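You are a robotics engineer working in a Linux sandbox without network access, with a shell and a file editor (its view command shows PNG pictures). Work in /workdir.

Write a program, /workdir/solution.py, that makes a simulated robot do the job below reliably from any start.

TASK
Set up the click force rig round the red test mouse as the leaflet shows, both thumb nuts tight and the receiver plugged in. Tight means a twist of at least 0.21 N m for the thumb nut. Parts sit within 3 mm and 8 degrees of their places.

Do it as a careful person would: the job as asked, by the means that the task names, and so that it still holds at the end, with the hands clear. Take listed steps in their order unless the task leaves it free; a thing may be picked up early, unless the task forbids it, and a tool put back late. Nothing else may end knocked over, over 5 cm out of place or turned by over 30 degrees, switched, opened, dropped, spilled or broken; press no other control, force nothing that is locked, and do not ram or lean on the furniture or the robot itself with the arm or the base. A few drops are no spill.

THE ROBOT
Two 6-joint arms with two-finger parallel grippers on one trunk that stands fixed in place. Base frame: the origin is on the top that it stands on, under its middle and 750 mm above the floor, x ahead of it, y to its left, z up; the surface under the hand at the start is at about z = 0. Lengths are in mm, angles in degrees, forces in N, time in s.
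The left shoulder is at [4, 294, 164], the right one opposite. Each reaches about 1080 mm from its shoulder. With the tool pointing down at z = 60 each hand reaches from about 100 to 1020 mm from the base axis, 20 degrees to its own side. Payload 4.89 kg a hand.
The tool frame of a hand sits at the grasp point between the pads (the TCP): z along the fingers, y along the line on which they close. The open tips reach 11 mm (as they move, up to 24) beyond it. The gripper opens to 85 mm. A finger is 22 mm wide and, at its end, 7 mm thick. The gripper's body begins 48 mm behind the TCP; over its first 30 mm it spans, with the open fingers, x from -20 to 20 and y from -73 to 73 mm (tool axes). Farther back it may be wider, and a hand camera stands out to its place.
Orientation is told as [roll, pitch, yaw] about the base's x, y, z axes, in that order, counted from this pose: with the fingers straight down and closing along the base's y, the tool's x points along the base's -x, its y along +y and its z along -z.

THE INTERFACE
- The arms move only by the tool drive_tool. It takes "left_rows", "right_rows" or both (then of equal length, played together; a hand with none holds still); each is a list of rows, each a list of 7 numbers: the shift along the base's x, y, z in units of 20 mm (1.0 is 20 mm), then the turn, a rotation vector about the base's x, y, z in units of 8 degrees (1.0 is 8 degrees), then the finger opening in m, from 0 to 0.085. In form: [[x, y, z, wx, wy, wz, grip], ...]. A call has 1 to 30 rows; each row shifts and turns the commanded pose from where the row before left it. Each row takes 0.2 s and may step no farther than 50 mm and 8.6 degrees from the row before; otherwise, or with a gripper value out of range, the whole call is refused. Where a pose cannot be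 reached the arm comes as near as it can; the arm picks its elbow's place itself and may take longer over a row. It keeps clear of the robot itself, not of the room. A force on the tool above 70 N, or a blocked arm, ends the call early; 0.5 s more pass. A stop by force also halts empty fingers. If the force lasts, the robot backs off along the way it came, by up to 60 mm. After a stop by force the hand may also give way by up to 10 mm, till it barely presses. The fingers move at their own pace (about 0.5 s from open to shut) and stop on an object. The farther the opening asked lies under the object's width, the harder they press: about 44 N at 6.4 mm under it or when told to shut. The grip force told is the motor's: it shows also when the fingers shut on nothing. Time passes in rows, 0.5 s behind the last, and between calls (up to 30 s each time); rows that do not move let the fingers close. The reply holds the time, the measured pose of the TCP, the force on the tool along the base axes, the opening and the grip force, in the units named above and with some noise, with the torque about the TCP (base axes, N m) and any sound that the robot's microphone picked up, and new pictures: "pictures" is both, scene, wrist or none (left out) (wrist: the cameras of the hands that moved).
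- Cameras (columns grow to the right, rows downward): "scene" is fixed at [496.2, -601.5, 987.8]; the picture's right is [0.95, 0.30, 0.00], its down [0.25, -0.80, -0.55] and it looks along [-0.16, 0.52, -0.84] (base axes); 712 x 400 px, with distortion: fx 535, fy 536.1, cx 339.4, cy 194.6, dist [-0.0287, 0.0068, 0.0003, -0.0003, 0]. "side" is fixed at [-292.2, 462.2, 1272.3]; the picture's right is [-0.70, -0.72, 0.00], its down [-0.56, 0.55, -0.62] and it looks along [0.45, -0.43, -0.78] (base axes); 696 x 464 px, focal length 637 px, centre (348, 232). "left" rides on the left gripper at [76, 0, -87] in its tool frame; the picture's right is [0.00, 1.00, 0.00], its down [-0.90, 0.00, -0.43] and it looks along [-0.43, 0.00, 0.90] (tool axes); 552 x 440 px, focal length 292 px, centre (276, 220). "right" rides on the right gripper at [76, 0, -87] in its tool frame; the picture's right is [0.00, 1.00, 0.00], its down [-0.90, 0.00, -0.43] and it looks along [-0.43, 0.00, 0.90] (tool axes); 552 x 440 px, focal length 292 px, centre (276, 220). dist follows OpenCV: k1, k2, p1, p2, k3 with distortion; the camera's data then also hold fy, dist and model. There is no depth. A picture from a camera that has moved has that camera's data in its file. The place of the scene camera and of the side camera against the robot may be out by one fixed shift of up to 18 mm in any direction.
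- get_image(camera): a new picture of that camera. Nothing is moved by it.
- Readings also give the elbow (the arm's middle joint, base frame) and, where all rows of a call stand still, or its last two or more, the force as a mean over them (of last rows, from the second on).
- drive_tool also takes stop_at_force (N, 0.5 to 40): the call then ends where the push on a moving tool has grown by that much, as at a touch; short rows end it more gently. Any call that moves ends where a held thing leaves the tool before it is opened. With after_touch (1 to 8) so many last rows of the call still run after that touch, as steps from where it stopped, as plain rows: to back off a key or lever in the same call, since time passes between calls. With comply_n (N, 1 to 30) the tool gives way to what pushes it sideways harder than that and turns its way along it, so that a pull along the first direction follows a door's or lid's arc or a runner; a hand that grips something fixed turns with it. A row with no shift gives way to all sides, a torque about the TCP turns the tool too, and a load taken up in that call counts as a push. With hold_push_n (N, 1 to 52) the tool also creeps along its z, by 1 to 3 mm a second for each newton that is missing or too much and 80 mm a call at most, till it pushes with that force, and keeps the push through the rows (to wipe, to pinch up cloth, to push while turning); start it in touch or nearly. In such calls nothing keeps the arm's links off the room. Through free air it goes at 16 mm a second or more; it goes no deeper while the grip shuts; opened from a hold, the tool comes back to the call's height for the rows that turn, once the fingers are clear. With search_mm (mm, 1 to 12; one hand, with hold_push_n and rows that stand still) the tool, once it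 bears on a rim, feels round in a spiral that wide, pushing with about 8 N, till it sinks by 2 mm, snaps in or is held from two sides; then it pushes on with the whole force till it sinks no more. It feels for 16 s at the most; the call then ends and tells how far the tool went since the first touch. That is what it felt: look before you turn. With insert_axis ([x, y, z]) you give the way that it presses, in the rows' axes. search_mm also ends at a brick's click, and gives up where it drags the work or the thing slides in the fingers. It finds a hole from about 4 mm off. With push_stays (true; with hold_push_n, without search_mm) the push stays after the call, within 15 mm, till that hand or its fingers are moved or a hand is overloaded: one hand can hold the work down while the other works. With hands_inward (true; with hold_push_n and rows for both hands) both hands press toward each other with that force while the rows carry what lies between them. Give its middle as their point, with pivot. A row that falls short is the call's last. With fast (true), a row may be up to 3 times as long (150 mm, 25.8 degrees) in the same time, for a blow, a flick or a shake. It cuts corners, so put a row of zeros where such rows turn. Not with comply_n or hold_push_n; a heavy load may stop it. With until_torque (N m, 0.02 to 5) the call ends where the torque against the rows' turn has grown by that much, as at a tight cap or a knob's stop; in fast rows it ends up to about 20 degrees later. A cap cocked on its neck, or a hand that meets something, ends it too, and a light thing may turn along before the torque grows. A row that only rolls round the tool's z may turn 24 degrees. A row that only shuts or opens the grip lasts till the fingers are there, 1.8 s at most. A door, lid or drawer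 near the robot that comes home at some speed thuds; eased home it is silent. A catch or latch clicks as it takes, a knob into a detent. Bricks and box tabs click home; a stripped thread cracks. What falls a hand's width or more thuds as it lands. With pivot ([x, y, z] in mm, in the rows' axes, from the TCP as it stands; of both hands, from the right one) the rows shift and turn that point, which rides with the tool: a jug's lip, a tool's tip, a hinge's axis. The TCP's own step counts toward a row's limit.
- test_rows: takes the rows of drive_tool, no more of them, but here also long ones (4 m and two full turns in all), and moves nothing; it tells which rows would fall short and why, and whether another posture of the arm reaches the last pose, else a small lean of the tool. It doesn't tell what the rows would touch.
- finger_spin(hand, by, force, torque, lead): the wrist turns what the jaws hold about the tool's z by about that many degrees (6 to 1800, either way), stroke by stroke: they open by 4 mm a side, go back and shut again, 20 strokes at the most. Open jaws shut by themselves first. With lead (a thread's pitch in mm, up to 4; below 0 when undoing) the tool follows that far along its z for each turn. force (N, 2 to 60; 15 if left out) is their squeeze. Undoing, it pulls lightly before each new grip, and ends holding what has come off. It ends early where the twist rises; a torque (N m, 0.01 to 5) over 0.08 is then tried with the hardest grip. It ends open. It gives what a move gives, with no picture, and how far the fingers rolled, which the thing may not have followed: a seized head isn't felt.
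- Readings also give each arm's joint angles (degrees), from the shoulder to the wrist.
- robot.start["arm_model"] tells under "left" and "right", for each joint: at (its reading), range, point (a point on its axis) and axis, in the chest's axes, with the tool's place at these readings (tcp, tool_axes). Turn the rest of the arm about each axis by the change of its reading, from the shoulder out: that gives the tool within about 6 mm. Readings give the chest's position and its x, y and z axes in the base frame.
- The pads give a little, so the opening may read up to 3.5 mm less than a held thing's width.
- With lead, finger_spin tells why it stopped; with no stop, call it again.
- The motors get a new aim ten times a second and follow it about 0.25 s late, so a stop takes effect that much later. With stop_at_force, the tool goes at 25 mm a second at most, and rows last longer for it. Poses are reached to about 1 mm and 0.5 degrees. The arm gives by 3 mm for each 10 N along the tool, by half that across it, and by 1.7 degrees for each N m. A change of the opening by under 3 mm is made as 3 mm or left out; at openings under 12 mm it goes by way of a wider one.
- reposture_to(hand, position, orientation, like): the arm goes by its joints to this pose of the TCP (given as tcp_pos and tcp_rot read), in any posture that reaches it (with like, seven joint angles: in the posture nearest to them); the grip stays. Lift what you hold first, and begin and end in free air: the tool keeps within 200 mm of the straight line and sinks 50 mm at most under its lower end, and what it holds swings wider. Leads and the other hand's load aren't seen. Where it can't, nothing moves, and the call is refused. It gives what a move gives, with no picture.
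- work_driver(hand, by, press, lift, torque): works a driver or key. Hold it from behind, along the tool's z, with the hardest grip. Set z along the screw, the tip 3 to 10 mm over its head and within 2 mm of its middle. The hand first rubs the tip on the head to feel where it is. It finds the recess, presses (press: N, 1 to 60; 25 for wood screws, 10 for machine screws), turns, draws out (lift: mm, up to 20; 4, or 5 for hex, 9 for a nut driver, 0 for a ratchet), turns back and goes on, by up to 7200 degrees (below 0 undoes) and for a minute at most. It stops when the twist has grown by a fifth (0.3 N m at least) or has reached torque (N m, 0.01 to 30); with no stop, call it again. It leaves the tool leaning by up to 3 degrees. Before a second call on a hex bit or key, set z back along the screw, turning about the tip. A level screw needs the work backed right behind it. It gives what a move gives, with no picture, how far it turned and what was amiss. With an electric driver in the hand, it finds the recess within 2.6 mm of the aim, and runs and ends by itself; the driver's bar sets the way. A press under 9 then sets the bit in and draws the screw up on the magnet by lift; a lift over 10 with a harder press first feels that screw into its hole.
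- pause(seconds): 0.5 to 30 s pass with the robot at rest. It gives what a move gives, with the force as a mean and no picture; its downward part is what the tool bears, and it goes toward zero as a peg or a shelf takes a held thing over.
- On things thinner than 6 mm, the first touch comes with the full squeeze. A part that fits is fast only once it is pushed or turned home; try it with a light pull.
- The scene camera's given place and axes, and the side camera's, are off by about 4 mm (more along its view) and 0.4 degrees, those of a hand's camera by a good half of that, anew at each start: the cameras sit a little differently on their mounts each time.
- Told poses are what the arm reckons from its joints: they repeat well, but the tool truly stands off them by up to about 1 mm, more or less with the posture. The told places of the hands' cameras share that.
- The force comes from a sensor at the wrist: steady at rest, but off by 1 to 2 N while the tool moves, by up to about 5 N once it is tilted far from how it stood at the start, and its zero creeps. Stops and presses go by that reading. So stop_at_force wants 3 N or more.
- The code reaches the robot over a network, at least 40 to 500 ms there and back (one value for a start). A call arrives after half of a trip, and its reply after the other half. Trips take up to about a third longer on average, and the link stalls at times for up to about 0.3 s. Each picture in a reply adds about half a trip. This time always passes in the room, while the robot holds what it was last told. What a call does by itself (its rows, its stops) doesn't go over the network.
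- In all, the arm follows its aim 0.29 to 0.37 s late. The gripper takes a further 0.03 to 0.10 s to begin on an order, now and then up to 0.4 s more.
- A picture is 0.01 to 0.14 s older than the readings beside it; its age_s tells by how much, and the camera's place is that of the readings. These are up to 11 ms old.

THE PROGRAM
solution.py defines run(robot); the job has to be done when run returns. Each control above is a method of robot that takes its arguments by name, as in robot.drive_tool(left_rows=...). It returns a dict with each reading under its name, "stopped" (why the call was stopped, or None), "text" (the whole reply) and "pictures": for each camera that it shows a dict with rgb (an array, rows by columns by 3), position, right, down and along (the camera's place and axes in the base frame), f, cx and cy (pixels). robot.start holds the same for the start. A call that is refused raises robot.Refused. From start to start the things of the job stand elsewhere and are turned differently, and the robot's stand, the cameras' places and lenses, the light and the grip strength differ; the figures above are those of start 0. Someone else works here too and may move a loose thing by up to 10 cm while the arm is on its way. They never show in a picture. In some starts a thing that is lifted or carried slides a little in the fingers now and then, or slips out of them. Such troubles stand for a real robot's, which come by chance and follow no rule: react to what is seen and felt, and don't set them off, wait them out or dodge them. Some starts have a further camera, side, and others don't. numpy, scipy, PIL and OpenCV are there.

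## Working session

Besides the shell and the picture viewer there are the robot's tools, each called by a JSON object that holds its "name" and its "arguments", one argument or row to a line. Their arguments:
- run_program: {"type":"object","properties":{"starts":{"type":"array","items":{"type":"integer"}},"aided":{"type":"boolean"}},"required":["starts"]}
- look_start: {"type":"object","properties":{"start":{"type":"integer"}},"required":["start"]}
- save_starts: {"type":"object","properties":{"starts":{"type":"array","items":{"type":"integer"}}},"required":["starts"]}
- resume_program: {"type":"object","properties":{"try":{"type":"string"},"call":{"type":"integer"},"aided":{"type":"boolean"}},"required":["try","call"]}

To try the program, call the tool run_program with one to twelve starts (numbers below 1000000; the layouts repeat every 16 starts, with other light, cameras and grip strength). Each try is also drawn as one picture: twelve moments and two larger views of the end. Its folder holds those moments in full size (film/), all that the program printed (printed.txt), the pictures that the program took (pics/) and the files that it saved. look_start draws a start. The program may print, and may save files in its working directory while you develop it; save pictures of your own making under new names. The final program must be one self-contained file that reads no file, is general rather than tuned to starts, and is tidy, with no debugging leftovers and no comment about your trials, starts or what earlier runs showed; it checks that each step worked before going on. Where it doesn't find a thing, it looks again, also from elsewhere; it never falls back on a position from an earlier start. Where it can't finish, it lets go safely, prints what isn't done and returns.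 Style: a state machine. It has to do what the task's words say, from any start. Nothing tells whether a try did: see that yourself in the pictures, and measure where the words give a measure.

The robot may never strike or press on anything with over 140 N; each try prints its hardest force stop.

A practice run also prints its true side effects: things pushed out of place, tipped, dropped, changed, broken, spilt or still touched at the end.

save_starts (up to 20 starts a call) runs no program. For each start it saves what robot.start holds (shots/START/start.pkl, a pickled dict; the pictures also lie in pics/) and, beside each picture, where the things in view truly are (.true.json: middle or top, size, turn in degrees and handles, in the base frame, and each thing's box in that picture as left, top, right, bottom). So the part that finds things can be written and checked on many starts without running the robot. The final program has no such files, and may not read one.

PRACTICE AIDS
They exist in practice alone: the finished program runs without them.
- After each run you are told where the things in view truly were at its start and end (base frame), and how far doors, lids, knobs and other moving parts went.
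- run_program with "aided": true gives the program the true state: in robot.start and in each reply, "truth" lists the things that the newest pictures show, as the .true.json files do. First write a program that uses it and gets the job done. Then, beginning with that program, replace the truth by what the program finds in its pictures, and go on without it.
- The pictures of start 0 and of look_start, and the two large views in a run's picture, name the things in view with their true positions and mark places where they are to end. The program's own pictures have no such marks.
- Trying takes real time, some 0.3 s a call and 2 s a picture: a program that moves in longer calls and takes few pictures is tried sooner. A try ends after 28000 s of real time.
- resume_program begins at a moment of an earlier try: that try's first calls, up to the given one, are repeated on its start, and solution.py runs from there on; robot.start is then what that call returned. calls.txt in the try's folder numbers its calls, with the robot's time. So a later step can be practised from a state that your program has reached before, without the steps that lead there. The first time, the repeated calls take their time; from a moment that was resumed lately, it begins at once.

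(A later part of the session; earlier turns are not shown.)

```bash
cd /workdir; cat src/47_scene.py src/60_planning.py
```

```text
class Patch:
    """A patch of one paint in a view: its outline, and its middle, length and heading on the table."""

    def __init__(self, view, pixels):
        self.view, self.hull = view, cv2.convexHull(pixels).astype(np.float32)
        (x, y), sides, yaw = cv2.minAreaRect(view.on_level(self.hull[:, 0], 12.0)[:, :2].astype(np.float32))
        self.spot, self.width, self.length = np.array([x, y, 12.0]), min(sides), max(sides)
        self.middle, self.yaw = view.project(self.spot), yaw + 90 * (sides[1] > sides[0])

    def likeness(self, hull):
        """How well it matches another convex outline: their common area over their joint area."""
        common = cv2.intersectConvexConvex(self.hull, hull)[0]
        return common / (cv2.contourArea(self.hull) + cv2.contourArea(hull) - common + 1e-6)

    def likeness_to(self, points):
        return self.likeness(cv2.convexHull(self.view.project(points).astype(np.float32)))


def level_freedoms(thing):
    """The ways in which a thing at rest on a level surface can be out of place."""
    is_round = thing.kind in PARTS and not PARTS[thing.kind].symmetry and abs(thing.pose[2, 2]) > 0.999
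    return sliding(X, Y) + ([] if is_round else turning(thing, Z))


def overlap(first, second):
    """How deep two things would lie in each other."""
    if np.linalg.norm(first.centre - second.centre) > first.shape.radius + second.shape.radius:
        return 0.0
    small, large = sorted((first, second), key=lambda thing: thing.shape.radius)
    points = apply(inverse(large.pose) @ small.pose, np.vstack([small.shape.skin] + [piece.centre for piece in small.shape.pieces]))
    return max(-(points @ piece.planes[:, :3].T + piece.planes[:, 3]).max(axis=1).min() for piece in large.shape.pieces)


def holder_under(thing):
    """The holder, in a list, where the thing is the receiver standing in it."""
    stands = thing.kind == "receiver" and thing.tilt < 1 and abs(thing.pose[2, 3] - HOLDER_FLOOR) < 1
    return [Thing("holder", raised(thing.pose, -HOLDER_FLOOR))] if stands else []


class Scene:
    """Where everything is: the fittings of the workplace, the loose parts and the parts built into the rig."""
    CREDIBLE, CERTAIN = 0.4, 0.64

    def __init__(self):
        self.fittings = {"mast": Thing("mast", np.eye(4))}
        self.loose, self.built = [], []
        self.work_radius = 540.0

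    @property
    def things(self):
        return [*self.fittings.values(), *self.built, *self.loose]

    def ground(self, point):
        """The height of the level surface under the point."""
        for kind in ("plate", "rack", "holder"):
            if kind in self.fittings:
                low, high = SHAPES[kind].boxes[0]
                local = apply(inverse(self.fittings[kind].pose), point)
                if (low < local)[:2].all() and (local < high)[:2].all():
                    return float(high[2])
        return 0.0

    def is_possible(self, thing):
        """Whether a part can rest like this: not on a brink, and not inside something else."""
        if holder_under(thing):
            return True
        return (len({self.ground(spot) for spot in thing.centre + circle(4, count=4)}) == 1
                and all(overlap(thing, other) < 2 for other in [*self.fittings.values(), *self.built]))

    def guesses(self, paint, patch):
        """The parts, in every way that they can rest, that a patch of paint might be, and how like it they look."""
        if paint == "white":  # of a standing pin, often only the top is lit
            pose = raised(shift(patch.view.on_level(patch.middle, 26.0)), -26.0)
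            yield Thing("pin", pose), 0.2 + patch.likeness_to(apply(pose, circle(5, 26.0)))
        for kind, part in PARTS.items():
            if part.paint != paint or not 0.2 < patch.length / (2 * SHAPES[kind].radius) < 1.5:
                continue
            for tilt, level in itertools.product(part.tilts, (0.0, PLATE_TOP, RACK_TOP)):
                in_holder = kind == "receiver" and tilt == 0
                attitude, floor = turn(Y, tilt), level + HOLDER_FLOOR * in_holder
                height = Thing(kind, resting_pose(kind, attitude, 0, (0, 0, floor))).centre[2]
                x, y, _ = patch.view.on_level(patch.middle, height)
                if level != (0.0 if in_holder else self.ground((x, y, 0))):
                    continue
                if in_holder:
                    yaws = range(-75, 90, 30)
                elif not part.symmetry and tilt % 180 == 0:
                    yaws = [0]
                else:
                    halved = part.reversible or (part.symmetry == 180 and tilt == 0)
                    turns = np.arange(0, 180 if halved else 360, 180 if SHAPES[kind].radius > 30 else 45)
                    yaws = patch.yaw + turns
                for angle in yaws:
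                    pose = resting_pose(kind, attitude, angle, (x, y, floor))
                    yield Thing(kind, pose), 0.1 * (tilt % 180 == 0) + patch.likeness_to(apply(pose, SHAPES[kind].points))

    def weigh(self, thing, views, reach, others):
        """The thing fitted to its best views, scored by its edges and its paint; None where they show too little."""
        results = []
        for view in sorted(views, key=lambda view: np.linalg.norm(view.eye - thing.centre)):
            if len(results) < 3 and view.overlooks(thing.centre, thing.shape.radius):
                found = fit(thing, [view], level_freedoms(thing), reach, others + holder_under(thing))
                result = Thing(thing.kind, found.pose, found.score * min(1.0, 0.5 + found.share / 1.6),
                               found.share ** 2 * view.scale(thing.centre), thing.failures)
                if found.share > 0.4:
                    result.score *= view.painted_share(result) if thing.kind in PARTS else 1.0
                    results.append(result)
        if not results:
            return None
        best = max(results, key=lambda result: result.sharpness * result.score)
        best.score = np.average([result.score for result in results], weights=[result.sharpness for result in results])
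        return best

    def patches(self, view, paint):
        """The patches of a paint in the work area that are not on the rig's or the workplace's own surfaces."""
        plate = self.fittings["plate"]
        alike = ("leaflet", "mast") if paint == "black" else ("leaflet",)
        margin = int(1000 / view.eye[2])
        ignored = view.silhouette([thing for thing in self.fittings.values() if thing.kind in alike]
                                  + [thing for thing in self.built if PARTS[thing.kind].paint == paint], margin)
        if paint == "white":
            bright = [piece.points for piece in plate.shape.pieces[2:]] + LETTERING
            ignored |= view.cover([apply(plate.pose, points) for points in bright], margin)
        patches = []
        for strength, span in itertools.product(range(1, int(view.paints[paint].max()) + 1), (3, 11)):
            mask = ((view.paints[paint] >= strength) & ~ignored).astype(np.uint8)
            groups = cv2.connectedComponents(cv2.dilate(mask, np.ones((span, span), np.uint8)))[1] * mask
            for rows, columns in value_indices(groups, ignore_value=0).values():
                if len(rows) > 14:
                    patch = Patch(view, np.c_[columns, rows].astype(np.int32))
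                    if (view.overlooks(patch.spot) and np.linalg.norm(patch.spot - plate.centre) < self.work_radius
                            and patch.width > 3 and all(patch.likeness(other.hull) < 0.7 for other in patches)):
                        patches.append(patch)
        return patches

    def discover(self, views, known):
        """Parts that account for the patches of paint that nothing known accounts for."""
        found, standing = [], [*self.fittings.values(), *self.built]
        for paint, view in itertools.product(dict.fromkeys(part.paint for part in PARTS.values()), views):
            for patch in self.patches(view, paint):
                sure = [thing for thing in known + found if thing.score > self.CERTAIN
                        and (PARTS[thing.kind].paint == paint or paint in ("white", "black"))]
                if view.covers(sure, patch.middle):
                    continue
                guesses = dict(self.guesses(paint, patch))
                options = []
                for guess in sorted(guesses, key=guesses.get, reverse=True)[:14]:
                    if guesses[guess] < 0.33 or (options and options[-1].score > 0.85):
                        break
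                    option = self.weigh(guess, [view], np.clip(guess.shape.radius / 5, 4, 12), standing)
                    if option and option.score > self.CREDIBLE:
                        options.append(option)
                for option in sorted(options, key=lambda thing: -thing.score)[:3]:
                    option = self.weigh(option, views, 3, standing + [thing for thing in sure if overlap(thing, option) < 2])
                    if option and self.is_possible(option):
                        found.append(option)
        return found

    def update(self, views):
        """Brings the loose things up to date with what the views show."""
        rack = self.fittings.get("rack")
        again = rack and self.weigh(rack, views, 4, self.things)
        if rack is None or (again and again.score < 0.3):
            rack = find_by_holes("rack", RACK_HOLES, RACK_TOP, views) or rack
        if rack:
            self.fittings["rack"] = rack

        unseen, seen = [], []
        for thing in self.loose:
            again = self.weigh(thing, views, 4, self.things)
            if again is None or (again.sharpness < 0.55 and again.score < thing.score):
                unseen.append(thing)
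            else:
                seen.append(again)
        ranked = sorted(seen + unseen + self.discover(views, seen), key=lambda thing: -thing.score)
        self.loose = []
        for thing in ranked:
            surplus = sum(other.kind == thing.kind for other in self.loose + self.built) >= PARTS[thing.kind].count
            if thing.score > (self.CERTAIN if surplus else self.CREDIBLE) \
                    and all(overlap(thing, other) < 2 for other in self.loose):
                self.loose.append(thing)
        for thing in reversed(self.loose):
            for holder in holder_under(thing):
                self.fittings["holder"] = self.weigh(holder, views, 6, [thing]) or holder

    def loose_of(self, kind):
        return [thing for thing in self.loose if thing.kind == kind]

    def forget_at(self, thing):
        self.loose = [other for other in self.loose if overlap(thing, other) < 2]

    def build(self, thing):
        self.forget_at(thing)
        self.built.append(thing)

    def nearest(self, thing, within):
        """The loose part of the same kind that is now about where the thing was, or None."""
        apart = {other: np.linalg.norm(other.centre - thing.centre) for other in self.loose_of(thing.kind)}
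        return min((other for other in apart if apart[other] < within), key=apart.get, default=None)


# ---------------------------------------------------------------------------- planning

NUT_TORQUE, THREAD_PITCH = 0.3, 1.25  # N m, with a margin over the 0.21 asked for; mm
ON_SHOW = ("mouse", "receiver", "bridge", "nut", "weight")  # in the finished rig


@dataclass(eq=False)
class Step:
    """One part's place in the rig's frame, how far it slides down to get there, and the step whose part guides it."""
    name: str
    kind: str
    seat: np.ndarray
    depth: float
    guide: "Step" = None
    short: float = 0.0  # how far above its seat the hand's way down ends
    part: Thing = None  # set once the part has been seen in its place
    touched: bool = False  # a part may have got onto the seat
    fastened: bool = False
    trued: tuple = None  # the hand that has stood the plunger upright, and where by its readings
    failures: float = 0.0

    @property
    def delicate(self):
        return self.kind in ("plunger", "weight")


def leaflet_steps():
    steps = [Step(f"locating pin {n}", "pin", shift(*at, PLATE_TOP - 9), 9) for n, at in enumerate(PIN_HOLES, 1)]
    steps += [Step("receiver", "receiver", shift(*SOCKET, SOCKET_TOP - 11), 11),
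              Step("mouse", "mouse", shift(-2.7, 0, PLATE_TOP), 19)]
    steps += [Step(f"spacer {n}", "spacer", shift(*at, PLATE_TOP), POST_TOP - PLATE_TOP) for n, at in enumerate(POSTS, 1)]
    bridge = Step("bridge", "bridge", upright((25, 0, 54), 90), POST_TOP - 54)
    steps.append(bridge)
    steps += [Step(f"thumb nut {n}", "nut", shift(*at, 66), POST_TOP - 66, short=8.6) for n, at in enumerate(POSTS, 1)]
    guides = [bridge, bridge]
    for kind, z, depth, short in (("bush", 55, 11, 0), ("plunger", 40, 35, 1.5), ("weight", 84.3, 24.7, 1.2)):
        guides = [Step(f"{kind} {n + 1}", kind, shift(*GUIDES[n], z), depth, guides[n], short) for n in range(2)]
        steps += guides
    return steps


def same_poses(kind, pose):
    """The poses that a part in this pose cannot be told from, as far as they have its y axis about level."""
    part, middle = PARTS[kind], shift(SHAPES[kind].centre)
    poses = [pose]
    if part.reversible:
        poses = [option for option in (pose, pose @ middle @ turn(Y, 180) @ inverse(middle)) if option[2, 2] > -0.3]
    if part.symmetry or abs(pose[2, 2]) > 0.999:
        return [option @ turn(Z, spin) for option in poses for spin in np.arange(0, 360, part.symmetry or 15)]
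    return [option @ turn(Z, heading(option[2]) + spin) for option in poses for spin in (0, 180)]


def by_attitude(kind, poses, costs):
    """The poses and all that look the same, with their costs, in groups that have the same side of the part up."""
    groups = {}
    for pose, cost in zip(poses, costs):
        for option in same_poses(kind, pose):
            groups.setdefault(tuple(option[2, :3].round(2)), []).append((option, cost))
    return [tuple(np.array(column) for column in zip(*group)) for group in groups.values()]


def attitude_in_hand(hold, up, lean):
    """How a part is turned in the tool frame if it is taken with this lean while this side of it is up."""
    across = unit(np.cross(up, hold.closing))
    attitude = np.eye(4)
    attitude[:3, :3] = across, hold.closing, np.cross(across, hold.closing)
    return turn(Y, -lean) @ attitude


def grip_for(kind, hold, attitude, floors):
    """The part's pose in the tool frame that keeps the pads above the floors, and how much of the hold they then cover."""
    tip, face = tip_reach(hold.width), apply(attitude, hold.face)
    corners = rectangle(11, hold.width / 2 + 7, tip)
    offsets = np.mgrid[-16:16.1:0.5, 0:1, 5:35:0.5].reshape(3, -1).T - face.mean(axis=0)
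    for up, height in floors + hold.floors:
        in_hand = apply(attitude, up)
        offsets = offsets[(corners @ in_hand).min() - offsets @ in_hand - (SHAPES[kind].points @ up).min() >= height]
    if not len(offsets):
        return None, 0.0
    x, _, z = np.moveaxis(face + offsets[:, None], -1, 0)
    held = np.clip(np.minimum(11 - np.abs(x), tip - z), 0, 1).mean(axis=1)
    best = (held - 0.002 * np.abs(x.mean(axis=1)) + 0.001 * z.mean(axis=1)).argmax()
    return shift(offsets[best]) @ attitude, held[best]


@dataclass
class Stance:
    """A pose of the tool at a part, the opening of its fingers there, and how awkward that is."""
    pose: np.ndarray
    opening: float
    cost: float


@dataclass
class Plan:
    """How to take a part and where to put it: on its seat, or on the bench to be taken anew."""
    hand: Hand
    thing: Thing
    hold: Hold
    grip: np.ndarray
    pick: Stance
    put: Stance
    seats: bool
    cost: float
    tries: int = 0


class Planner:
    """Chooses the hand, the grip and the tool's poses for one loose part."""
    LEANS = (0, 15, -15, 30, -30, 36, -35, 41, -40, 45, 50)
    HOVER, CLEARANCE = 58.0, 1.6

    def __init__(self, scene, hands, thing):
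        self.scene, self.hands, self.thing = scene, hands, thing
        self.part, self.space = PARTS[thing.kind], Space(scene, leave_out=thing)

    def arm_costs(self, hand, poses, width):
        room = np.minimum(*(self.space.arm_room(hand, raised(poses, lift), width, hand.other.parked_balls)
                            for lift in (0, self.HOVER)))
        room = np.minimum(room[0], room[1:].max(axis=0))
        for pose in hand.unreachable:
            room[np.abs((poses - pose) / (0.3, 0.3, 0.3, 25)).max(axis=(1, 2)) < 1] = -1
        roll = hand.linkage.solve(poses, width)[0][:, 5]
        change = np.minimum(np.abs(poses - hand.aim)[:, :3, :3].max(axis=(1, 2)), 0.3)
        return np.where(room > 0, 2 * np.exp(-np.abs(room) / 12), np.inf) + (roll / 200) ** 2 + change

    def stances(self, poses, width, margins, hands, extra=0.0):
        """For each hand, a stance for each of these poses; the fingers open by the first margin that has room."""
        arm_costs = {hand: self.arm_costs(hand, poses, width) + extra for hand in hands}
        costs, openings = np.full(len(poses), np.inf), np.zeros(len(poses))
        for margin in margins:
            tight, opening = 0.5 * (margins[0] - margin), min(width + 2 * margin, WIDE_OPEN)
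            open_to_question = np.isfinite(np.min(list(arm_costs.values()), axis=0)) & (costs > tight + 0.5)
            if open_to_question.any():
                room = self.space.finger_room(poses[open_to_question], width, opening)
                trial = np.full(len(poses), np.inf)
                trial[open_to_question] = np.where(room > 0.7, 12 / (1 + np.abs(room)) - 12 / 11, np.inf) + tight
                openings[trial < costs], costs = opening, np.minimum(costs, trial)
        return {hand: [Stance(*values) for values in zip(poses, openings, costs + arm_costs[hand])] for hand in hands}

    def best_stances(self, *arguments):
        best = {hand: min(stances, key=lambda stance: stance.cost) for hand, stances in self.stances(*arguments).items()}
        return {hand: stance for hand, stance in best.items() if np.isfinite(stance.cost)}

    def plan_for(self, goals, costs, clearance, seats):
        """The best way to bring the part into one of the goal poses with one grip, or None."""
        kind, options, best = self.thing.kind, [], None
        for hold, (starts, _), ends, lean in itertools.product(
                self.part.holds, by_attitude(kind, [self.thing.pose], [0.0]),
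                by_attitude(kind, goals, costs), self.LEANS):
            if max(abs(poses[0, 2, :3] @ hold.closing) for poses in (starts, ends[0])) < 0.4 and not (seats and hold.penalty):
                attitude = attitude_in_hand(hold, starts[0, 2, :3], lean)
                put_lean = heading(apply(attitude, ends[0][0, 2, :3])[::-2] * (-1, 1))
                if abs(put_lean) < 1 if seats and kind == "nut" else -46 < put_lean < 56:
                    cost = 0.07 * max(abs(lean), abs(put_lean)) + 0.03 * max(-lean, 0) + hold.penalty
                    options.append((cost, hold, attitude, starts, ends))
        for cost, hold, attitude, starts, (ends, end_costs) in sorted(options, key=lambda option: option[0]):
            lower = None
            for height in (self.CLEARANCE, 8, PLATE_TOP + 2, RACK_TOP + 2):
                grip, held = grip_for(kind, hold, attitude, ((starts[0, 2, :3], height), (ends[0, 2, :3], clearance)))
                if held < 0.22 or (best and best.cost < cost + 5 * (1 - held) + 1):
                    break
                if np.array_equal(grip, lower):
                    continue
                lower = grip
                picks = self.best_stances(starts @ inverse(grip), hold.width, (7, 4.5, 2.5), self.hands)
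                puts = picks and self.best_stances(raised(ends @ inverse(grip), max(1 - clearance, 0)), hold.width,
                                                   (5, 3.5), list(picks), end_costs)
                for hand, put in puts.items():
                    total = cost + 5 * (1 - held) + picks[hand].cost + put.cost + distance(hand.aim, picks[hand].pose) / 800
                    if best is None or total < best.cost:
                        best = Plan(hand, self.thing, hold, grip, picks[hand], put, seats, total)
        return best

    def free_spots(self):
        """A few places on the bench, far from all things and from each other, with a cost for each."""
        plate, feet = self.scene.fittings["plate"], [hand.linkage.foot + circle(150) for hand in self.hands]
        spots = apply(plate.pose, np.mgrid[-220:180:20, -380:400:20, 0:1].reshape(3, -1).T)
        spots = spots[spots[:, 0] > 110]
        room = cKDTree(np.vstack([self.space.skin, *feet])[:, :2]).query(spots[:, :2])[0] - self.thing.shape.radius
        merit = np.minimum(room, 70) - 0.08 * np.linalg.norm(spots - plate.centre, axis=1)
        chosen = []
        for index in np.argsort(-merit):
            if room[index] > 12 and len(chosen) < 8 and all(np.linalg.norm(spots[index] - spot) > 70 for spot, _ in chosen):
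                chosen.append((spots[index], (merit.max() - merit[index]) / 25))
        return chosen

    def set_down_plan(self, tilt):
        """The best way to set the part down at this tilt where it is easy to take again, if lying from its top end."""
        places = list(itertools.product(self.free_spots(), range(0, 360, 30) if tilt or self.part.symmetry else [0]))
        again = np.array([upright(spot, yaw) @ (tool_pose((25, 0, 28), 0, 45) if tilt else tool_pose((0, 0, 28)))
                          for (spot, _), yaw in places])
        costs = np.min([[stance.cost for stance in stances]
                        for stances in self.stances(again, 20.0, (7,), self.hands).values()], axis=0)
        costs += [cost for (_, cost), _ in places]
        goals = np.array([resting_pose(self.thing.kind, turn(Y, tilt), yaw, spot) for (spot, _), yaw in places])
        clearance = -3.0 if self.thing.tilt > 135 > tilt else self.CLEARANCE
        return self.plan_for(goals[np.isfinite(costs)], costs[np.isfinite(costs)] - costs.min(), clearance, False)

    def plan_to_seat(self, seat):
        return self.plan_for([seat], [0.0], self.part.sunk + self.CLEARANCE, True)

    def plan(self, seat):
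        """Straight to the seat if that can be done, else to the bench: nearer to upright, or just to a freer place."""
        plan = self.plan_to_seat(seat)
        resting = min(self.part.tilts, key=lambda tilt: abs(tilt - self.thing.tilt))
        for tilt in dict.fromkeys([90 if resting == 180 else self.part.tilts[0], resting]):
            plan = plan or self.set_down_plan(tilt)
        return plan

    def replan(self, plan, seat):
        """The plan for the grip as it is now: to the seat if one is given and has room, else to the bench; or None."""
        hand, attitude = plan.hand, (plan.put if 0 in self.part.tilts else plan.pick).pose @ plan.grip
        places = list(itertools.product(self.free_spots(), range(0, 360, 30)))
        choices = [(False, [resting_pose(self.thing.kind, attitude, yaw, spot) for (spot, _), yaw in places],
                    np.array([cost for (_, cost), _ in places]))]
        on_axis = hand.grip[2, 2] < -0.998 and np.linalg.norm(hand.grip[:2, 3]) < 2.5
        if seat is not None and (on_axis or self.thing.kind != "nut"):
            choices.insert(0, (True, same_poses(self.thing.kind, seat), 0.0))
        for seats, goals, costs in choices:
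            for put in self.best_stances(np.array(goals) @ inverse(hand.grip), plan.hold.width, (5, 3.5), [hand], costs).values():
                return replace(plan, grip=hand.grip, put=put, seats=seats, tries=plan.tries * seats,
                               pick=replace(plan.pick, pose=plan.pick.pose @ plan.grip @ inverse(hand.grip)))
        return None
```

```bash
cd /workdir; cat xrec.py x3.py; cat nt.sh nb.sh top.py ed.py; cat dev.py; ls runs
```

```text
import pickle,time,traceback
np.set_printoptions(suppress=True,linewidth=200,precision=2)
LOG=[]
class Rec:
    def __init__(s,r):
        s.r=r;s.start=r.start;s.Refused=r.Refused;s.n=0;s.pics=0;s.keep('start',{},r.start)
    def keep(s,name,kw,d):
        e=dict(d);e['pictures']={c:{k:v for k,v in p.items() if k!='rgb'} for c,p in d.get('pictures',{}).items()};LOG.append((name,kw,e))
    def __getattr__(s,name):
        def call(**kw):
            d=getattr(s.r,name)(**kw);s.n+=1;s.keep(name,kw,d);return d
        return call
def dump(job):
    return dict(fittings=[(t.kind,t.pose.copy(),t.score) for t in job.scene.fittings.values() if t],loose=[(t.kind,t.pose.copy(),t.score) for t in job.scene.loose],built=[(t.kind,t.pose.copy(),t.score) for t in job.scene.built],
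                cams={h.side:(h.camera.mount_error,list(h.camera.offsets[:12]),list(h.camera.tints)) for h in job.arms.hands},hands={h.side:(h.aim,h.pose,h.gap,h.load and h.load.kind,h.grip) for h in job.arms.hands})
NOTES=open('notes.txt','w');SNAP={};GRIPS={}
def said(hand):
    t=hand.reply['text'];return ' '.join(l for l in t.split('\n') if not l.startswith(('left','right','clock','chest'))).replace('; the commanded pose is now the measured one','')[:300]
JOB=[]
def note(job,*a):
    job=JOB[0]
    if a[0] in(' grip',' held'):GRIPS[job.robot.n]=(job.hand.load.kind,job.hand.grip.copy(),a[0])
    if a[0]=='choose':SNAP[job.robot.n]=dict(dump(job),done=[s.part is not None for s in job.steps])
    print(job.robot.n,*([job.step.name] if a[0]=='approach' else []),*[round(float(x),2) if isinstance(x,(float,np.floating)) else x for x in a],file=NOTES,flush=True)
def restore(job,D):
    job.scene.fittings={k:Thing(k,p,s) for k,p,s in D['fittings']};job.scene.loose=[Thing(*t) for t in D['loose']];job.scene.built=[Thing(*t) for t in D['built']]
    for h in job.arms.hands:h.camera=Camera(*D['cams'][h.side]);h.opening=h.gap
    for s,t in zip([s for s,d in zip(job.steps,D['done']) if d],job.scene.built):s.part=t;s.fastened=s.touched=True
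RESUME=None
def run(robot):
    if RESUME and 'arm_model' not in robot.start:robot.start['arm_model']=pickle.load(open('/workdir/shots/0/start.pkl','rb'))['arm_model']
    job=Job(Rec(robot));t=time.time();JOB.append(job)
    try:
        if RESUME:
            restore(job,pickle.load(open(f'/workdir/runs/{RESUME[0]}/snap.pkl','rb'))[RESUME[1]]);job.survey=job.choose;job.surveyed=True;job.last_seen=job.scene.fittings['plate'].centre
        job.run()
    except Exception:traceback.print_exc()
    print(job.robot.n,'calls','real',round(time.time()-t),'cpu',round(time.process_time()))
    pickle.dump(dump(job),open('scene.pkl','wb'));pickle.dump(LOG,open('log.pkl','wb'));pickle.dump(GRIPS,open('grips.pkl','wb'));pickle.dump(SNAP,open('snap.pkl','wb'))
def tr(job,name):
    e=[x[2] for x in LOG if x[0]=='get_image'][-1];P=np.round(job.scene.fittings['plate'].pose[:3,3]/10)*10
    return ' '.join('%s %s/%d'%(t['name'].split()[-1][0],(np.array(t['centre'])-P).astype(int).tolist(),t['tilt']) for t in e['truth'] if t['centre'][2]>62 and 'nut' not in t['name'] and (t['centre'][1]-P[1])*job.step.seat[1,3]>0)
def meas(job,tag):
    views=job.arms.look_twice(job.hand);rig=rig_in(job.scene,views);seat=rig@job.step.seat;p=part_on(seat,job.step,job.scene,views);ax=job.guide_axis(rig,views)
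    print(tag,p and ((p.centre-apply(seat,p.shape.centre)).round(1),np.degrees(p.pose[:2,2]).round(1)),(ax-rig)[:2,3].round(1),tr(job,0))
def exp(self):
    for st in self.steps[13:15]:
        self.step=st;self.hand=self.arms.hands[0];self.true_up();meas(self,st.name)
    Job.verify=exp2
    return self.choose0
def exp2(self):
    meas(self,'placed');st=self.step;h,ax=st.guide.trued
    for d in ((0,0),(0,0),(.8,0),(0,0),(0,.8),(-.8,0),(0,-.8),(1.6,0),(0,0),(0,1.6),(0,0),(-1.6,0),(0,0)):
        st.guide.trued=h,shift(*d,0)@ax;self.true_up();meas(self,d)
Job.choose0=Job.choose;Job.choose=exp
# nt.sh run from to
awk -v a=$2 -v b=$3 '$1>=a && $1<=b' /workdir/runs/$1/notes.txt | grep -v -E "^[0-9]+ (choose|grasp|carry|align|insert|release|tighten|verify)$" | sed 's/  */ /g; s/\[ /[/g; s/ \]/]/g' | cut -c1-${4:-230}
# brief notes: nb.sh run from to [extra exclude]
sh /workdir/nt.sh $1 $2 $3 ${5:-130} | grep -v -E "^[0-9]+ (rig|seen|shut|lower|enter|plan|recover|plug_in|set_down|${4:-zzz})" | sed -E 's/held still \[([0-9.]+).*/held \1/; s/the (left|right) arm stopped on its way: stopped in//; s/; the commanded.*//; s/the (left|right) tool went since the first touch://' | awk '/approach|adjust|inspect|search$/{print ""} {printf "%s | ", $0} END{print ""}'
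exec(open('dev.py').read())
d=sys.argv[1];a,b=int(sys.argv[2]),int(sys.argv[3]);L,C=run_of(d);last=None
P=[p for k,p,s in pickle.load(open(f'runs/{d}/scene.pkl','rb'))['fittings'] if k=='plate'][0][:2,3];P=np.round(P/10)*10
for i,(n,kw,e) in enumerate(L):
    if e['pictures'] and a<=i<=b:
        s=[(t['name'].split()[-1][:4],*(np.array(t['centre'])-(*P,0)).astype(int).tolist(),'/%d'%(t['yaw'] if 'mouse' in t['name'] else t['tilt'])) for t in e['truth'] if t['centre'][2]>62 and 'nut' not in t['name'] or 'mouse' in t['name']]
        if s and s!=last:print(i,' | '.join(' '.join(map(str,x)) for x in s));last=s
import glob
def sub(*pairs):
    for old,new in zip(pairs[::2],pairs[1::2]):
        hits=[f for f in sorted(glob.glob('/workdir/src/*.py')) if old in open(f).read()]
        assert len(hits)==1 and open(hits[0]).read().count(old)==1,(len(hits),old)
        s=open(hits[0]).read().replace(old,new);open(hits[0],'w').write(s)
def between(a,b,new):
    hits=[f for f in sorted(glob.glob('/workdir/src/*.py')) if a in open(f).read()];assert len(hits)==1,(hits,a)
    s=open(hits[0]).read();assert s.count(a)==1,a;i=s.index(a);j=len(s) if b is None else s.index(b,i+1);open(hits[0],'w').write(s[:i]+new+s[j:])
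import pickle,re,glob,collections,time,sys,json
for _f in sorted(glob.glob('/workdir/src/*.py')):exec(compile(open(_f).read(),_f,'exec'))
from mont import mont
np.set_printoptions(suppress=True,linewidth=200,precision=2)
_S0=pickle.load(open('/workdir/shots/0/start.pkl','rb'))
LK={s:Linkage(_S0['arm_model'][s],_S0['chest position']) for s in ('left','right')}
def pose_of(d,side):
    P=shift(d[side+'_tcp_pos']);P[:3,:3]=Rotation.from_euler('xyz',d[side+'_tcp_rot'],degrees=True).as_matrix()@np.diag([-1.,1,-1]);return P
FH=Camera
def views_of(path,H=None):
    H=H or {'left':Camera(),'right':Camera()};out=[]
    for d in pickle.load(open(path,'rb')):
        for c,p in d['pictures'].items():
            balls=[b[0] for s in LK for n,b in LK[s].solve(pose_of(d,s)[None],d[s+'_finger_gap'])[1].items() if s!=c or n not in('hand','wrist')]
            v=View(p,H[c],d[c+'_tcp_pos'],d[c+'_finger_gap'],np.vstack(balls));v.side=c;v.d=d;out.append(v)
    return out
def bgr(v):
    im=v.image-6;return np.ascontiguousarray(np.clip(im*120/np.median(im[:250]),0,255).astype(np.uint8)[:,:,::-1])
def overlay(v,things,others=(),crop=None,s=4,size=None):
    im=bgr(v);im[v.clear==0]=im[v.clear==0]*np.array([1,1,.8])+np.array([0,0,40])
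    if crop is None:x0,y0,w,h=0,0,552,440
    else:
        c=v.project(crop[0]);r=int(crop[1]*v.scale(crop[0]));x0,y0,w,h=int(c[0])-r,int(c[1])-r,2*r,2*r
        if size:s=size/w
    M=np.array([[s,0,(-x0+.5)*s-.5],[0,s,(-y0+.5)*s-.5]],float);im=cv2.warpAffine(im,M,(int(round(w*s)),int(round(h*s))),flags=cv2.INTER_CUBIC)
    for t in things:
        if t.kind=='mast':continue
        o=Outline(t,v,[x for x in others if x is not t])
        for p in o.pixels@M[:,:2].T+M[:,2]:cv2.circle(im,(int(p[0]*16),int(p[1]*16)),12,(0,255,0),-1,cv2.LINE_AA,4)
    im=np.ascontiguousarray(im[::-1,::-1])
    if crop is None:
        for t in things:
            p=v.project(t.centre)@M[:,:2].T+M[:,2]
            if np.abs(p).max()<3000:cv2.putText(im,'%s %.2f'%(t.kind[:4],t.score),(int(im.shape[1]-p[0])+8,int(im.shape[0]-p[1])-8),0,.4,(0,255,255))
    return im
def fitdims(kind,build,p0,items,free,iters=(4,3,2,1.5,1,1),prior=0.3):
    """items: list of (Thing,[views],others)"""
    p=np.array(p0,float);sk=Piece.skin;Piece.skin=lambda s:s.points
    for tol in iters:
        SHAPES[kind]=build(p);data=[];sc=[]
        for th,vs,oth in items:
            f=fit(th,vs,free(th),tol if tol>1 else 0,oth);th.pose=f.pose;sc.append(f.score);D=[]
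            for v in vs:
                o=Outline(th,v,oth)
                if len(o.points)<8:continue
                off,st=o.scan(3*tol);pull=st*np.exp(-.5*(off/tol)**2);e=o.pixels+o.normals*off[np.arange(len(pull)),pull.argmax(1),None]
                D.append((v,o,e,pull.max(1)))
            data.append(D)
        def res(q):
            SHAPES[kind]=build(q);R=[]
            for (th,vs,oth),D in zip(items,data):
                r=[];J=[]
                for v,o,e,w in D:
                    n=Outline(th,v,oth);d,j=cKDTree(np.c_[n.pixels,n.normals*3]).query(np.c_[o.pixels,o.normals*3])
                    r.append(((e-n.pixels[j])*n.normals[j]).sum(1)*w);J.append(o.slopes(np.array(free(th)),th.centre)*w[:,None])
                if not r:continue
                r=np.concatenate(r);J=np.vstack(J);R.append(r-J@np.linalg.lstsq(J,r,rcond=1e-3)[0])
            return np.concatenate(R)
        r0=res(p);Jm=np.array([np.clip((res(p+.1*e)-res(p-.1*e))/.2,-6,6) for e in np.eye(len(p))]).T
        p=p-np.linalg.solve(Jm.T@Jm+prior*10*np.eye(len(p)),Jm.T@r0)
    SHAPES[kind]=build(p);Piece.skin=sk;print(kind,p.round(2).tolist(),'score',np.mean(sc).round(2),'rms',r0.std().round(3));return p
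KIND={'locating pin':'pin','red test mouse':'mouse','guide bridge':'bridge','spacer':'spacer','guide bush':'bush','plunger':'plunger','ring weight':'weight','thumb nut':'nut','red receiver':'receiver'}
def truths(views):
    out=[]
    for v in views:
        for t in v.d.get('truth',[]):
            if not any(o['name']==t['name'] and np.linalg.norm(np.subtract(o['centre'],t['centre']))<4 for o in out):out.append(t)
    return out
def load_log(d):
    L=pickle.load(open(d+'/log.pkl','rb'));fs=collections.defaultdict(list)
    for f in sorted(glob.glob(d+'/pics/*.png'),key=lambda f:int(f.split('/')[-1].split('_')[0])):fs[f.split('_')[-1][:-4]].append(f)
    for n,kw,e in L:
        for c,p in e['pictures'].items():p['file']=fs[c].pop(0)
    return L
def with_rgb(e):
    e=dict(e);e['pictures']={c:dict(p,rgb=cv2.imread(p['file'])[:,:,::-1].copy()) for c,p in e['pictures'].items()};return e
class End(BaseException):pass
class Replay:
    class Refused(Exception):pass
    def __init__(s,d,stop=None):s.L=load_log(d);s.start=with_rgb(s.L[0][2]);s.n=0;s.stop=stop
    def __getattr__(s,name):
        def call(**kw):
            s.n+=1
            if s.n>=len(s.L) or s.L[s.n][0]!=name or s.n==s.stop:raise End(s.n)
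            return with_rgb(s.L[s.n][2])
        return call
def tail(e):return e['text'].split('chest axes')[-1].split('\n',1)[-1] if '\n' in e['text'].split('chest axes')[-1] else ''
def show_log(L,a=0,b=None):
    for i,(n,kw,e) in list(enumerate(L))[a:b]:
        side=kw.get('hand') or kw.get('camera') or ('left' if 'left_rows' in kw else 'right');r=kw.get(side+'_rows')
        print(i,n[:6],side[0],'' if r is None else (len(r),(np.sum(r,0)[:3]*20).round(1).tolist(),round(r[-1][6]*1000,1)),{k:v for k,v in kw.items() if 'rows' not in k and k not in('hand','camera')} or '',*[e.get(side+k,'') for k in ('_tcp_pos','_tcp_rot','_force','_finger_gap','_finger_force')],e.get('stopped') or '',tail(e)[:400])
class Fake:
    start=_S0
def job_of(d):
    D=pickle.load(open(d+'/scene.pkl','rb'));job=Job(Fake())
    job.scene.fittings={k:Thing(k,p,s) for k,p,s in D['fittings']};job.scene.loose=[Thing(*t) for t in D['loose']];job.scene.built=[Thing(*t) for t in D['built']]
    for h in job.arms.hands:h.aim,h.pose,h.gap=D['hands'][h.side][:3];h.camera=Camera(*D['cams'][h.side])
    return job
def lean_of(T):return round(np.degrees(np.arctan2(T[2,0],-T[2,2])))
def yaw_of(T):return round(heading(T[:3,1])-90)
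def topview(job,c,r=130,size=400,tools=()):
    im=np.full((size,size,3),200,np.uint8);k=size/2/r
    def px(P):return np.c_[size/2-(P[:,1]-c[1])*k,size/2-(P[:,0]-c[0])*k].astype(np.int32)
    for t in job.scene.things:
        for p in t.shape.pieces:cv2.polylines(im,[cv2.convexHull(px(apply(t.pose,p.points)))],True,(0,0,0))
        cv2.putText(im,t.kind[:3],tuple(px(t.centre[None])[0].tolist()),0,.4,(200,0,0))
    for T,g in tools:
        for b in hand_boxes(g):cv2.polylines(im,[cv2.convexHull(px(apply(T,box_corners(*b))))],True,(0,0,255))
    return im
def view_at(L,i,cams):
    n,kw,e=L[i];c=kw['camera'];d=[x[2] for x in L[:i] if 'left_tcp_pos' in x[2]][-1]
    v=View(with_rgb(e)['pictures'][c],Camera(*[np.array(x).tolist() if k else x for k,x in enumerate(cams[c])]),d[c+'_tcp_pos'],d[c+'_finger_gap']);v.side=c;return v
def crop(v,c,r,size=300,things=()):return overlay(v,things,things,(np.array(c,float),r),size=size)
def run_of(d):
    d='/workdir/runs/'+d;return load_log(d),pickle.load(open(d+'/scene.pkl','rb'))['cams']
def note(*a):pass
def said(h):return ''
def full_view(L,i,cams):
    n,kw,e=L[i];c=kw['camera'];d=[x[2] for x in L[:i] if 'left_tcp_pos' in x[2]][-1]
    balls=[b[0] for s in LK for n,b in LK[s].solve(pose_of(d,s)[None],d[s+'_finger_gap'])[1].items() if s!=c or n not in('hand','wrist')]
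    v=View(with_rgb(e)['pictures'][c],Camera(*[np.array(x).tolist() if k else x for k,x in enumerate(cams[c])]),d[c+'_tcp_pos'],d[c+'_finger_gap'],np.vstack(balls+[MAST_POLE]));v.side=c;v.d=e;v.i=i;return v
def survey_views(d,n=46):
    L,C=run_of(d);return [full_view(L,i,C) for i in [i for i in range(min(len(L),n+1)) if L[i][0]=='get_image'][:18]],L
def scene_at(d,n=None):
    D=pickle.load(open(f'/workdir/runs/{d}/snap.pkl','rb'))[n] if n else pickle.load(open(f'/workdir/runs/{d}/scene.pkl','rb'));sc=Scene()
    sc.fittings={k:Thing(k,p,s) for k,p,s in D['fittings']};sc.loose=[Thing(*t) for t in D['loose']];sc.built=[Thing(*t) for t in D['built']];return sc
def layout(n):
    D=pickle.load(open(f'/workdir/scenes/{n}.pkl','rb'));job=Job(Fake())
    job.scene.fittings={k:Thing(k,p,s) for k,p,s in D['fittings']};job.scene.loose=[Thing(*t) for t in D['loose']]
    for h in job.arms.hands:h.aim=h.pose=h.parks[0]
    return job
002_start2
003_start2
004_start2
005_start2
006_start16
006_start19
006_start22
006_start26
006_start27
006_start28
007_start0
007_start1
008_start0
008_start2
008_start3
008_start4
008_start5
008_start6
008_start7
008_start8
009_start2
010_start0
010_start1
010_start10
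010_start11
010_start3
010_start4
011_start12
011_start13
011_start14
011_start15
011_start9
012_start4
012_start8
013_start4
013_start8
014_start4
```

```bash
cd /workdir; export OMP_NUM_THREADS=1; cat runs/014_start4/printed.txt | cut -c1-220; ls runs/014_start4 runs/013_start8; python top.py 013_start8 380 800 | cut -c1-200 | tail -50; sh nb.sh 013_start8 430 800 | cut -c1-1200
```

```text
plunger 1 (array([-0., -0.,  0.]), array([0.6, 0.4])) [ 0.  -0.8] b [25, 15, 65]/0 p [26, 15, 74]/0
plunger 2 (array([ 0.1, -1.3,  0.2]), array([ 2.4, -1.2])) [-0.3 -0.3] p [26, -16, 74]/2 b [26, -15, 65]/0
placed (array([-4.7, -1.8, -1.6]), array([-5.7,  0.1])) [-0.8 -0.6] b [24, 15, 66]/5 p [23, 14, 74]/6 w [21, 13, 92]/6
(0, 0) None [ 0.1 -0.9] b [24, 13, 67]/15 p [23, 12, 71]/15 w [19, 8, 89]/15
weight 1: the fingers met something on their way down
plunger 1: the fingers met something on their way down
plunger 1: the fingers met something on their way down
plunger 1: the fingers met something on their way down
plunger 1: the fingers met something on their way down
plunger 1: the fingers met something on their way down
plunger 1: the fingers met something on their way down
plunger 1: the fingers met something on their way down
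plunger 1: the fingers met something on their way down
plunger 1: the fingers met something on their way down
plunger 1: the fingers met something on their way down
plunger 1: the fingers met something on their way down
plunger 1: the fingers met something on their way down
plunger 1: the fingers met something on their way down
plunger 1: the fingers met something on their way down
Not done: weight 1, weight 2
257 calls real 354 cpu 18
runs/013_start8:
calls.txt
film
film.png
grips.pkl
log.pkl
notes.txt
pics
printed.txt
scene.pkl
snap.pkl
solution.py

runs/014_start4:
calls.txt
film
film.png
grips.pkl
log.pkl
notes.txt
pics
printed.txt
scene.pkl
snap.pkl
solution.py
407 mous -3 0 30 /-90 | bush 52 -22 94 /0 | bush 25 15 65 /0
409 mous -3 0 30 /-90 | bush -2 -7 94 /0 | bush 25 15 65 /0
419 mous -3 0 30 /-90 | bush 25 -15 65 /0 | bush 25 15 65 /0
430 mous -3 0 30 /-90 | bush 25 15 65 /0
438 mous -3 0 30 /-90 | bush 25 15 65 /0 | plun -202 -25 70 /81
446 mous -3 0 30 /-90 | bush 25 15 65 /0
458 mous -3 0 30 /-90 | plun 72 -305 66 /82 | bush 25 15 65 /0
460 mous -3 0 30 /-90 | plun 44 -257 66 /82 | bush 25 15 65 /0
467 mous -3 0 30 /-90 | bush 25 15 65 /0
480 mous -3 0 30 /-90 | bush 25 -15 65 /0 | bush 25 15 65 /0 | plun 33 -14 127 /1
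482 mous -3 0 30 /-90 | bush 25 -15 65 /0 | bush 25 15 65 /0 | plun 19 40 127 /1
493 mous -3 0 30 /-90 | bush 25 -15 65 /0 | bush 26 16 65 /0 | plun 26 16 74 /2
498 mous -3 0 30 /-90 | bush 26 16 65 /0 | plun 26 16 74 /2
509 mous -3 0 30 /-90 | bush 25 -15 65 /0 | plun 50 -28 130 /1 | bush 26 16 65 /0 | plun 26 16 74 /2
511 mous -3 0 30 /-90 | bush 25 -15 65 /0 | plun 2 0 130 /1 | bush 26 16 65 /0 | plun 26 16 74 /2
522 mous -3 0 30 /-90 | bush 25 -14 65 /0 | plun 25 -14 74 /3 | bush 26 16 65 /0 | plun 26 16 74 /2
526 mous -3 0 30 /-90 | plun 25 -14 74 /3 | bush 26 16 65 /0 | plun 26 16 74 /2
536 mous -3 0 30 /-90 | plun 25 -14 74 /3 | weig 5 -5 136 /0 | bush 26 16 65 /0 | plun 26 16 74 /2
538 mous -3 0 30 /-90 | bush 25 -14 65 /0 | plun 25 -14 74 /3 | weig 45 34 136 /0 | bush 26 16 65 /0 | plun 26 16 74 /2
549 mous -3 0 30 /-90 | bush 25 -14 65 /0 | plun 25 -13 74 /3 | weig 23 12 93 /5 | bush 25 14 66 /4 | plun 24 13 74 /4
563 mous -3 0 30 /-90 | bush 25 -14 65 /0 | plun 25 -13 74 /3 | weig 23 12 92 /5 | bush 25 14 66 /4 | plun 24 13 74 /5
569 mous -3 0 30 /-90 | bush 25 -14 65 /0 | plun 25 -13 74 /3 | weig 28 15 92 /3 | bush 26 15 65 /1 | plun 27 15 74 /3
583 mous -3 0 30 /-90 | bush 25 -14 65 /0 | plun 25 -13 74 /3 | weig 28 14 93 /1 | bush 26 15 65 /1 | plun 27 15 74 /3
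589 mous -3 0 30 /-90 | bush 25 -14 65 /0 | plun 25 -13 74 /3 | weig 19 10 89 /14 | bush 24 14 67 /14 | plun 23 13 71 /14
603 mous -3 0 30 /-90 | bush 25 -14 65 /0 | plun 25 -13 74 /3 | weig 20 10 89 /14 | bush 25 14 67 /14 | plun 23 13 71 /14
609 mous -3 0 30 /-90 | bush 25 -14 65 /2 | plun 25 -13 74 /6 | weig 26 10 92 /8 | bush 26 14 66 /8 | plun 26 12 73 /8
624 mous -3 0 30 /-90 | plun 25 -13 74 /6 | weig 26 10 92 /8 | bush 26 14 66 /5 | plun 26 13 73 /7
630 mous -3 0 30 /-90 | bush 25 -14 65 /3 | plun 25 -13 74 /6 | weig 29 12 92 /7 | bush 27 14 66 /6 | plun 28 13 74 /7
632 mous -3 0 30 /-90 | plun 25 -13 74 /6 | weig 29 12 92 /7 | bush 27 14 66 /6 | plun 28 13 74 /7
635 mous -3 0 30 /-90 | bush 25 -14 65 /3 | plun 25 -13 74 /6 | weig 29 12 92 /7 | bush 27 14 66 /6 | plun 28 13 74 /7
644 mous -3 0 30 /-90 | plun 25 -13 74 /6 | weig 29 12 92 /7 | bush 26 14 66 /5 | plun 27 14 73 /6
649 mous -3 0 30 /-90 | bush 25 -14 65 /3 | plun 25 -13 74 /6 | weig 23 16 92 /2 | bush 25 16 65 /0 | plun 24 16 74 /2
658 mous -3 0 30 /-90 | plun 25 -13 74 /6 | weig 23 16 92 /2 | bush 25 16 65 /0 | plun 24 16 74 /2
668 mous -3 0 30 /-90 | bush 25 -14 65 /3 | plun 25 -13 74 /6 | weig 23 16 92 /2 | bush 25 16 65 /0 | plun 24 16 74 /2 | weig -4 -14 136 /0
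670 mous -3 0 30 /-90 | bush 25 -14 65 /3 | plun 25 -13 74 /6 | weig 23 16 92 /2 | bush 25 16 65 /0 | plun 24 16 74 /2 | weig 52 -15 136 /0
681 mous -3 0 30 /-90 | bush 26 -14 66 /5 | plun 27 -13 74 /6 | weig 23 15 92 /3 | bush 25 16 65 /0 | plun 24 15 74 /3 | weig 29 -11 93 /6
695 mous -3 0 30 /-90 | plun 28 -13 74 /7 | weig 22 14 92 /4 | bush 24 15 65 /1 | plun 24 15 74 /4 | weig 29 -11 93 /5
700 mous -3 0 30 /-90 | bush 26 -14 66 /7 | plun 27 -12 74 /7 | weig 21 11 89 /12 | bush 24 15 66 /9 | plun 24 14 71 /12 | weig 29 -10 92 /7
702 mous -3 0 30 /-90 | plun 27 -12 74 /7 | weig 21 11 89 /12 | bush 24 15 66 /9 | plun 24 14 71 /12 | weig 29 -10 92 /7
705 mous -3 0 30 /-90 | bush 26 -14 66 /7 | plun 27 -12 74 /7 | weig 21 11 89 /12 | bush 24 15 66 /9 | plun 24 14 71 /12 | weig 29 -10 92 /7
714 mous -3 0 30 /-90 | plun 28 -13 74 /7 | weig 23 11 89 /11 | bush 25 15 66 /8 | plun 25 14 71 /11 | weig 29 -11 93 /6
719 mous -3 0 30 /-90 | bush 26 -14 66 /6 | plun 27 -12 74 /7 | weig 22 11 89 /12 | bush 25 15 66 /9 | plun 24 14 71 /12 | weig 28 -11 93 /7
733 mous -3 0 30 /-90 | plun 27 -13 74 /7 | weig 22 11 89 /12 | bush 25 15 66 /9 | plun 24 14 71 /12 | weig 28 -11 93 /6
739 mous -3 0 30 /-90 | bush 26 -13 66 /7 | plun 27 -12 74 /8 | weig 22 11 89 /12 | bush 25 15 66 /9 | plun 24 14 71 /12 | weig 28 -11 93 /8
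753 mous -3 0 30 /-90 | plun 27 -12 74 /9 | weig 21 12 89 /11 | bush 25 15 66 /9 | plun 24 14 71 /11 | weig 28 -10 93 /5
759 mous -3 0 30 /-90 | plun 27 -12 74 /9 | weig 21 12 89 /12 | bush 24 15 66 /10 | plun 23 14 71 /12 | weig 27 -10 92 /9
761 mous -3 0 30 /-90 | bush 26 -13 66 /7 | plun 27 -12 74 /9 | weig 21 12 89 /12 | bush 24 15 66 /10 | plun 23 14 71 /12 | weig 27 -10 92 /9
778 mous -3 0 30 /-90 | bush 26 -14 66 /7 | plun 26 -13 73 /10 | weig 21 12 89 /11 | bush 24 15 66 /10 | plun 23 14 71 /11 | weig 27 -10 91 /9
784 mous -3 0 30 /-90 | bush 25 -15 65 /2 | plun 25 -16 75 /2 | weig 20 12 89 /12 | bush 24 15 66 /10 | plun 23 14 71 /12 | weig 24 -17 93 /2
798 mous -3 0 30 /-90 | bush 25 -15 65 /2 | plun 25 -16 75 /2 | weig 20 12 89 /12 | bush 24 15 66 /10 | plun 23 14 71 /12 | weig 24 -17 93 /3
430 grip [0.22 0.03 -0.16] 0.77 83 | 438 held 0.78 | 443 down [-0.39 -0.34 0.02] [0.6 0.4 0.3] | 
446 plunger 1 approach | 454 grip [0.01 0.54 0.62] 0.76 90 | 460 held 0.7 | 464 down [0.37 0.01 -0.23] [0.3 0.5 -0.1] | 
467 plunger 1 approach | 476 grip [0.27 0.09 0.56] 0.8 112 | 482 held 0.79 | 482 on bush [0.13 0.32 0.57] 0.27 0.94 | 482 guide [0.09 0.29 0.57] [0.18 0.34 0.57] 0.94 122 | 487 in False [-0.47 -0.07 -6.28] [-0.3 0.1 0.] | 489 down False [-0.47 -0.07 -1.18] [-0.3 0.1 0.1] | 495 on plunger [2.01 0.99 -0.56] 1.56 0.58 | 
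495 plunger 2 approach | 504 grip [-0.7 0.17 -0.45] 0.73 107 | 511 held 0.64 | 511 on bush [-0.72 -0.82 -0.15] 0.95 0.92 | 511 guide [-0.72 -0.99 -0.15] [-0.72 -0.66 -0.15] 0.92 123 | 516 in False [-0.75 0.88 -6.52] [-1.1 -0.5 0.3] | 518 down False [-0.75 0.88 -0.32] [-1.3 -0.7 0.] | 524 on plunger [-0.48 -0.16 -0.39] 1.21 0.64 | 
524 weight 1 approach | 532 grip [0.68 -0. 0.93] 0.75 71 | 538 held 0.66 | 538 on plunger [0.4 1.44 2.34] 1.38 0.65 | 538 guide [1.07 2.04 1.01] [-0.29 1.09 1.03] 0.78 43 | 543 in False [-0.91 0.08 -5.51] [-1. -0.3 -0.2] | 545 down False [-1.15 -0.15 0.] [-1. -0.4 -0.1] | 551 on weight [-2.57 -2.3 -1.03] 6.53 0.63 | 556 on weight [-2.58 -3.13 -1.01] 6.68 0.75 | 
556 adjust | 563 grip [0.26 -0. 0.34] 0.56 67 | 565 down False [0.83 -0.78 0.17] [-1.5 -0.7 0.4] | 571 on weight [2.61 -0.13 -1.67] 4.29 0.67 | 576 on weight [2.67 -0.19 -1.54] 4.14 0.66 | 
576 adjust | 583 grip [-0.56 -0. 0.72] 0.61 57 | 585 down False [0.26 0.11 0.95] [-0.6 0.1 -0.2] | 591 on weight [-4.46 -4.28 -0.67] 10.68 0.27 | 596 on weight [-6.04 -5.25 -3.42] 13.8 0.67 | 
596 adjust | 603 grip [1.08 -0. 0.52] 0.4 73 | 605 down False [-0.49 -1.08 0.37] [-1.7 -1.9 0.1] | 611 on weight [1.89 -1.03 0.65] 2.66 0.28 | 617 on weight [0.95 -4.61 -2.32] 7.74 0.71 | 
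617 adjust | 624 grip [0.01 0. 0.64] 0.66 39 | 626 down False [0.54 -0.28 0.9] [0. -2.2 -0.3] | 632 on weight [4.24 -2.4 -1.8] 5.33 0.74 | 637 on weight [4.41 -2.55 -1.72] 6.84 0.66 | 
637 adjust | 644 grip [-0.09 -0. 0.3] 0.65 64 | 645 down False [0.36 0.02 0.31] [1. -1. 0.] | 651 on weight [-1.94 1.24 -1.51] 1.95 0.75 | 656 on weight [-1.77 1.44 -1.44] 0.99 0.75 | 
656 weight 2 approach | 664 grip [0.51 -0. -0.21] 0.88 73 | 670 held 0.85 | 670 on plunger [0.1 1.31 -0.97] 6.99 0.74 | 670 guide [1.54 5.64 -0.52] [-1.39 -2.22 -0.01] 0.75 78 | 675 in False [0.95 0.09 -6.23] [-0.3 0.5 0.] | 677 down False [0.29 0.38 -0.46] [-0.7 0. 0.2] | 683 on weight [3.6 3.07 -1.45] 7.49 0.65 | 688 on weight [3.2 2.86 -0.75] 4.48 0.69 | 
688 adjust | 695 grip [-0.44 -0. 0.36] 0.56 50 | 696 down False [1.38 1.45 0.2] [0.3 0.5 0.1] | 702 on weight [3.03 -0.23 1.08] 2.7 0.28 | 707 on weight [3.84 4.08 -1.56] 6.11 0.66 | 
707 adjust | 714 grip [-0.85 -0. 0.18] 0.56 47 | 715 down False [0.32 0.38 0.26] [-0.1 0.7 -0.2] | 721 on weight [3.32 4.03 -1.05] 6.7 0.58 | 726 on weight [3.22 3.34 -1.04] 6.71 0.61 | 
726 adjust | 733 grip [0.57 0. 0.56] 0.57 47 | 735 down False [0.69 0.33 0.91] [0.2 1.4 -0.4] | 741 on weight [3.36 3.95 -1.68] 6.6 0.59 | 746 on weight [3.1 3.81 -1.5] 7.53 0.5 | 
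746 adjust | 753 grip [0.75 0. -0.21] 0.55 42 | 755 down False [1.07 -0.5 0.07] [0. 0.1 0.] | 761 on weight [0.7 1.44 0.8] 3.05 0.24 | 766 on weight [-1.82 2.19 0.96] 6.19 0.25 | 771 on weight [2.09 4.59 -1.78] 7.16 0.72 | 
771 adjust | 778 grip [1.38 0. 0.05] 0.57 38 | 780 down False [-0.63 -0.55 0.65] [-0.1 1.8 -0.4] | 786 on weight [-1.02 -3.11 -1.15] 1.56 0.7 | 791 on weight [-0.8 -2.66 0.15] 0.24 0.69 | 
791 adjust | 798 grip [0.52 -0. 0.8] 0.78 60 | 800 down False [0.14 -0.46 -0.14] [-0.3 0.2 0.2] | 
```

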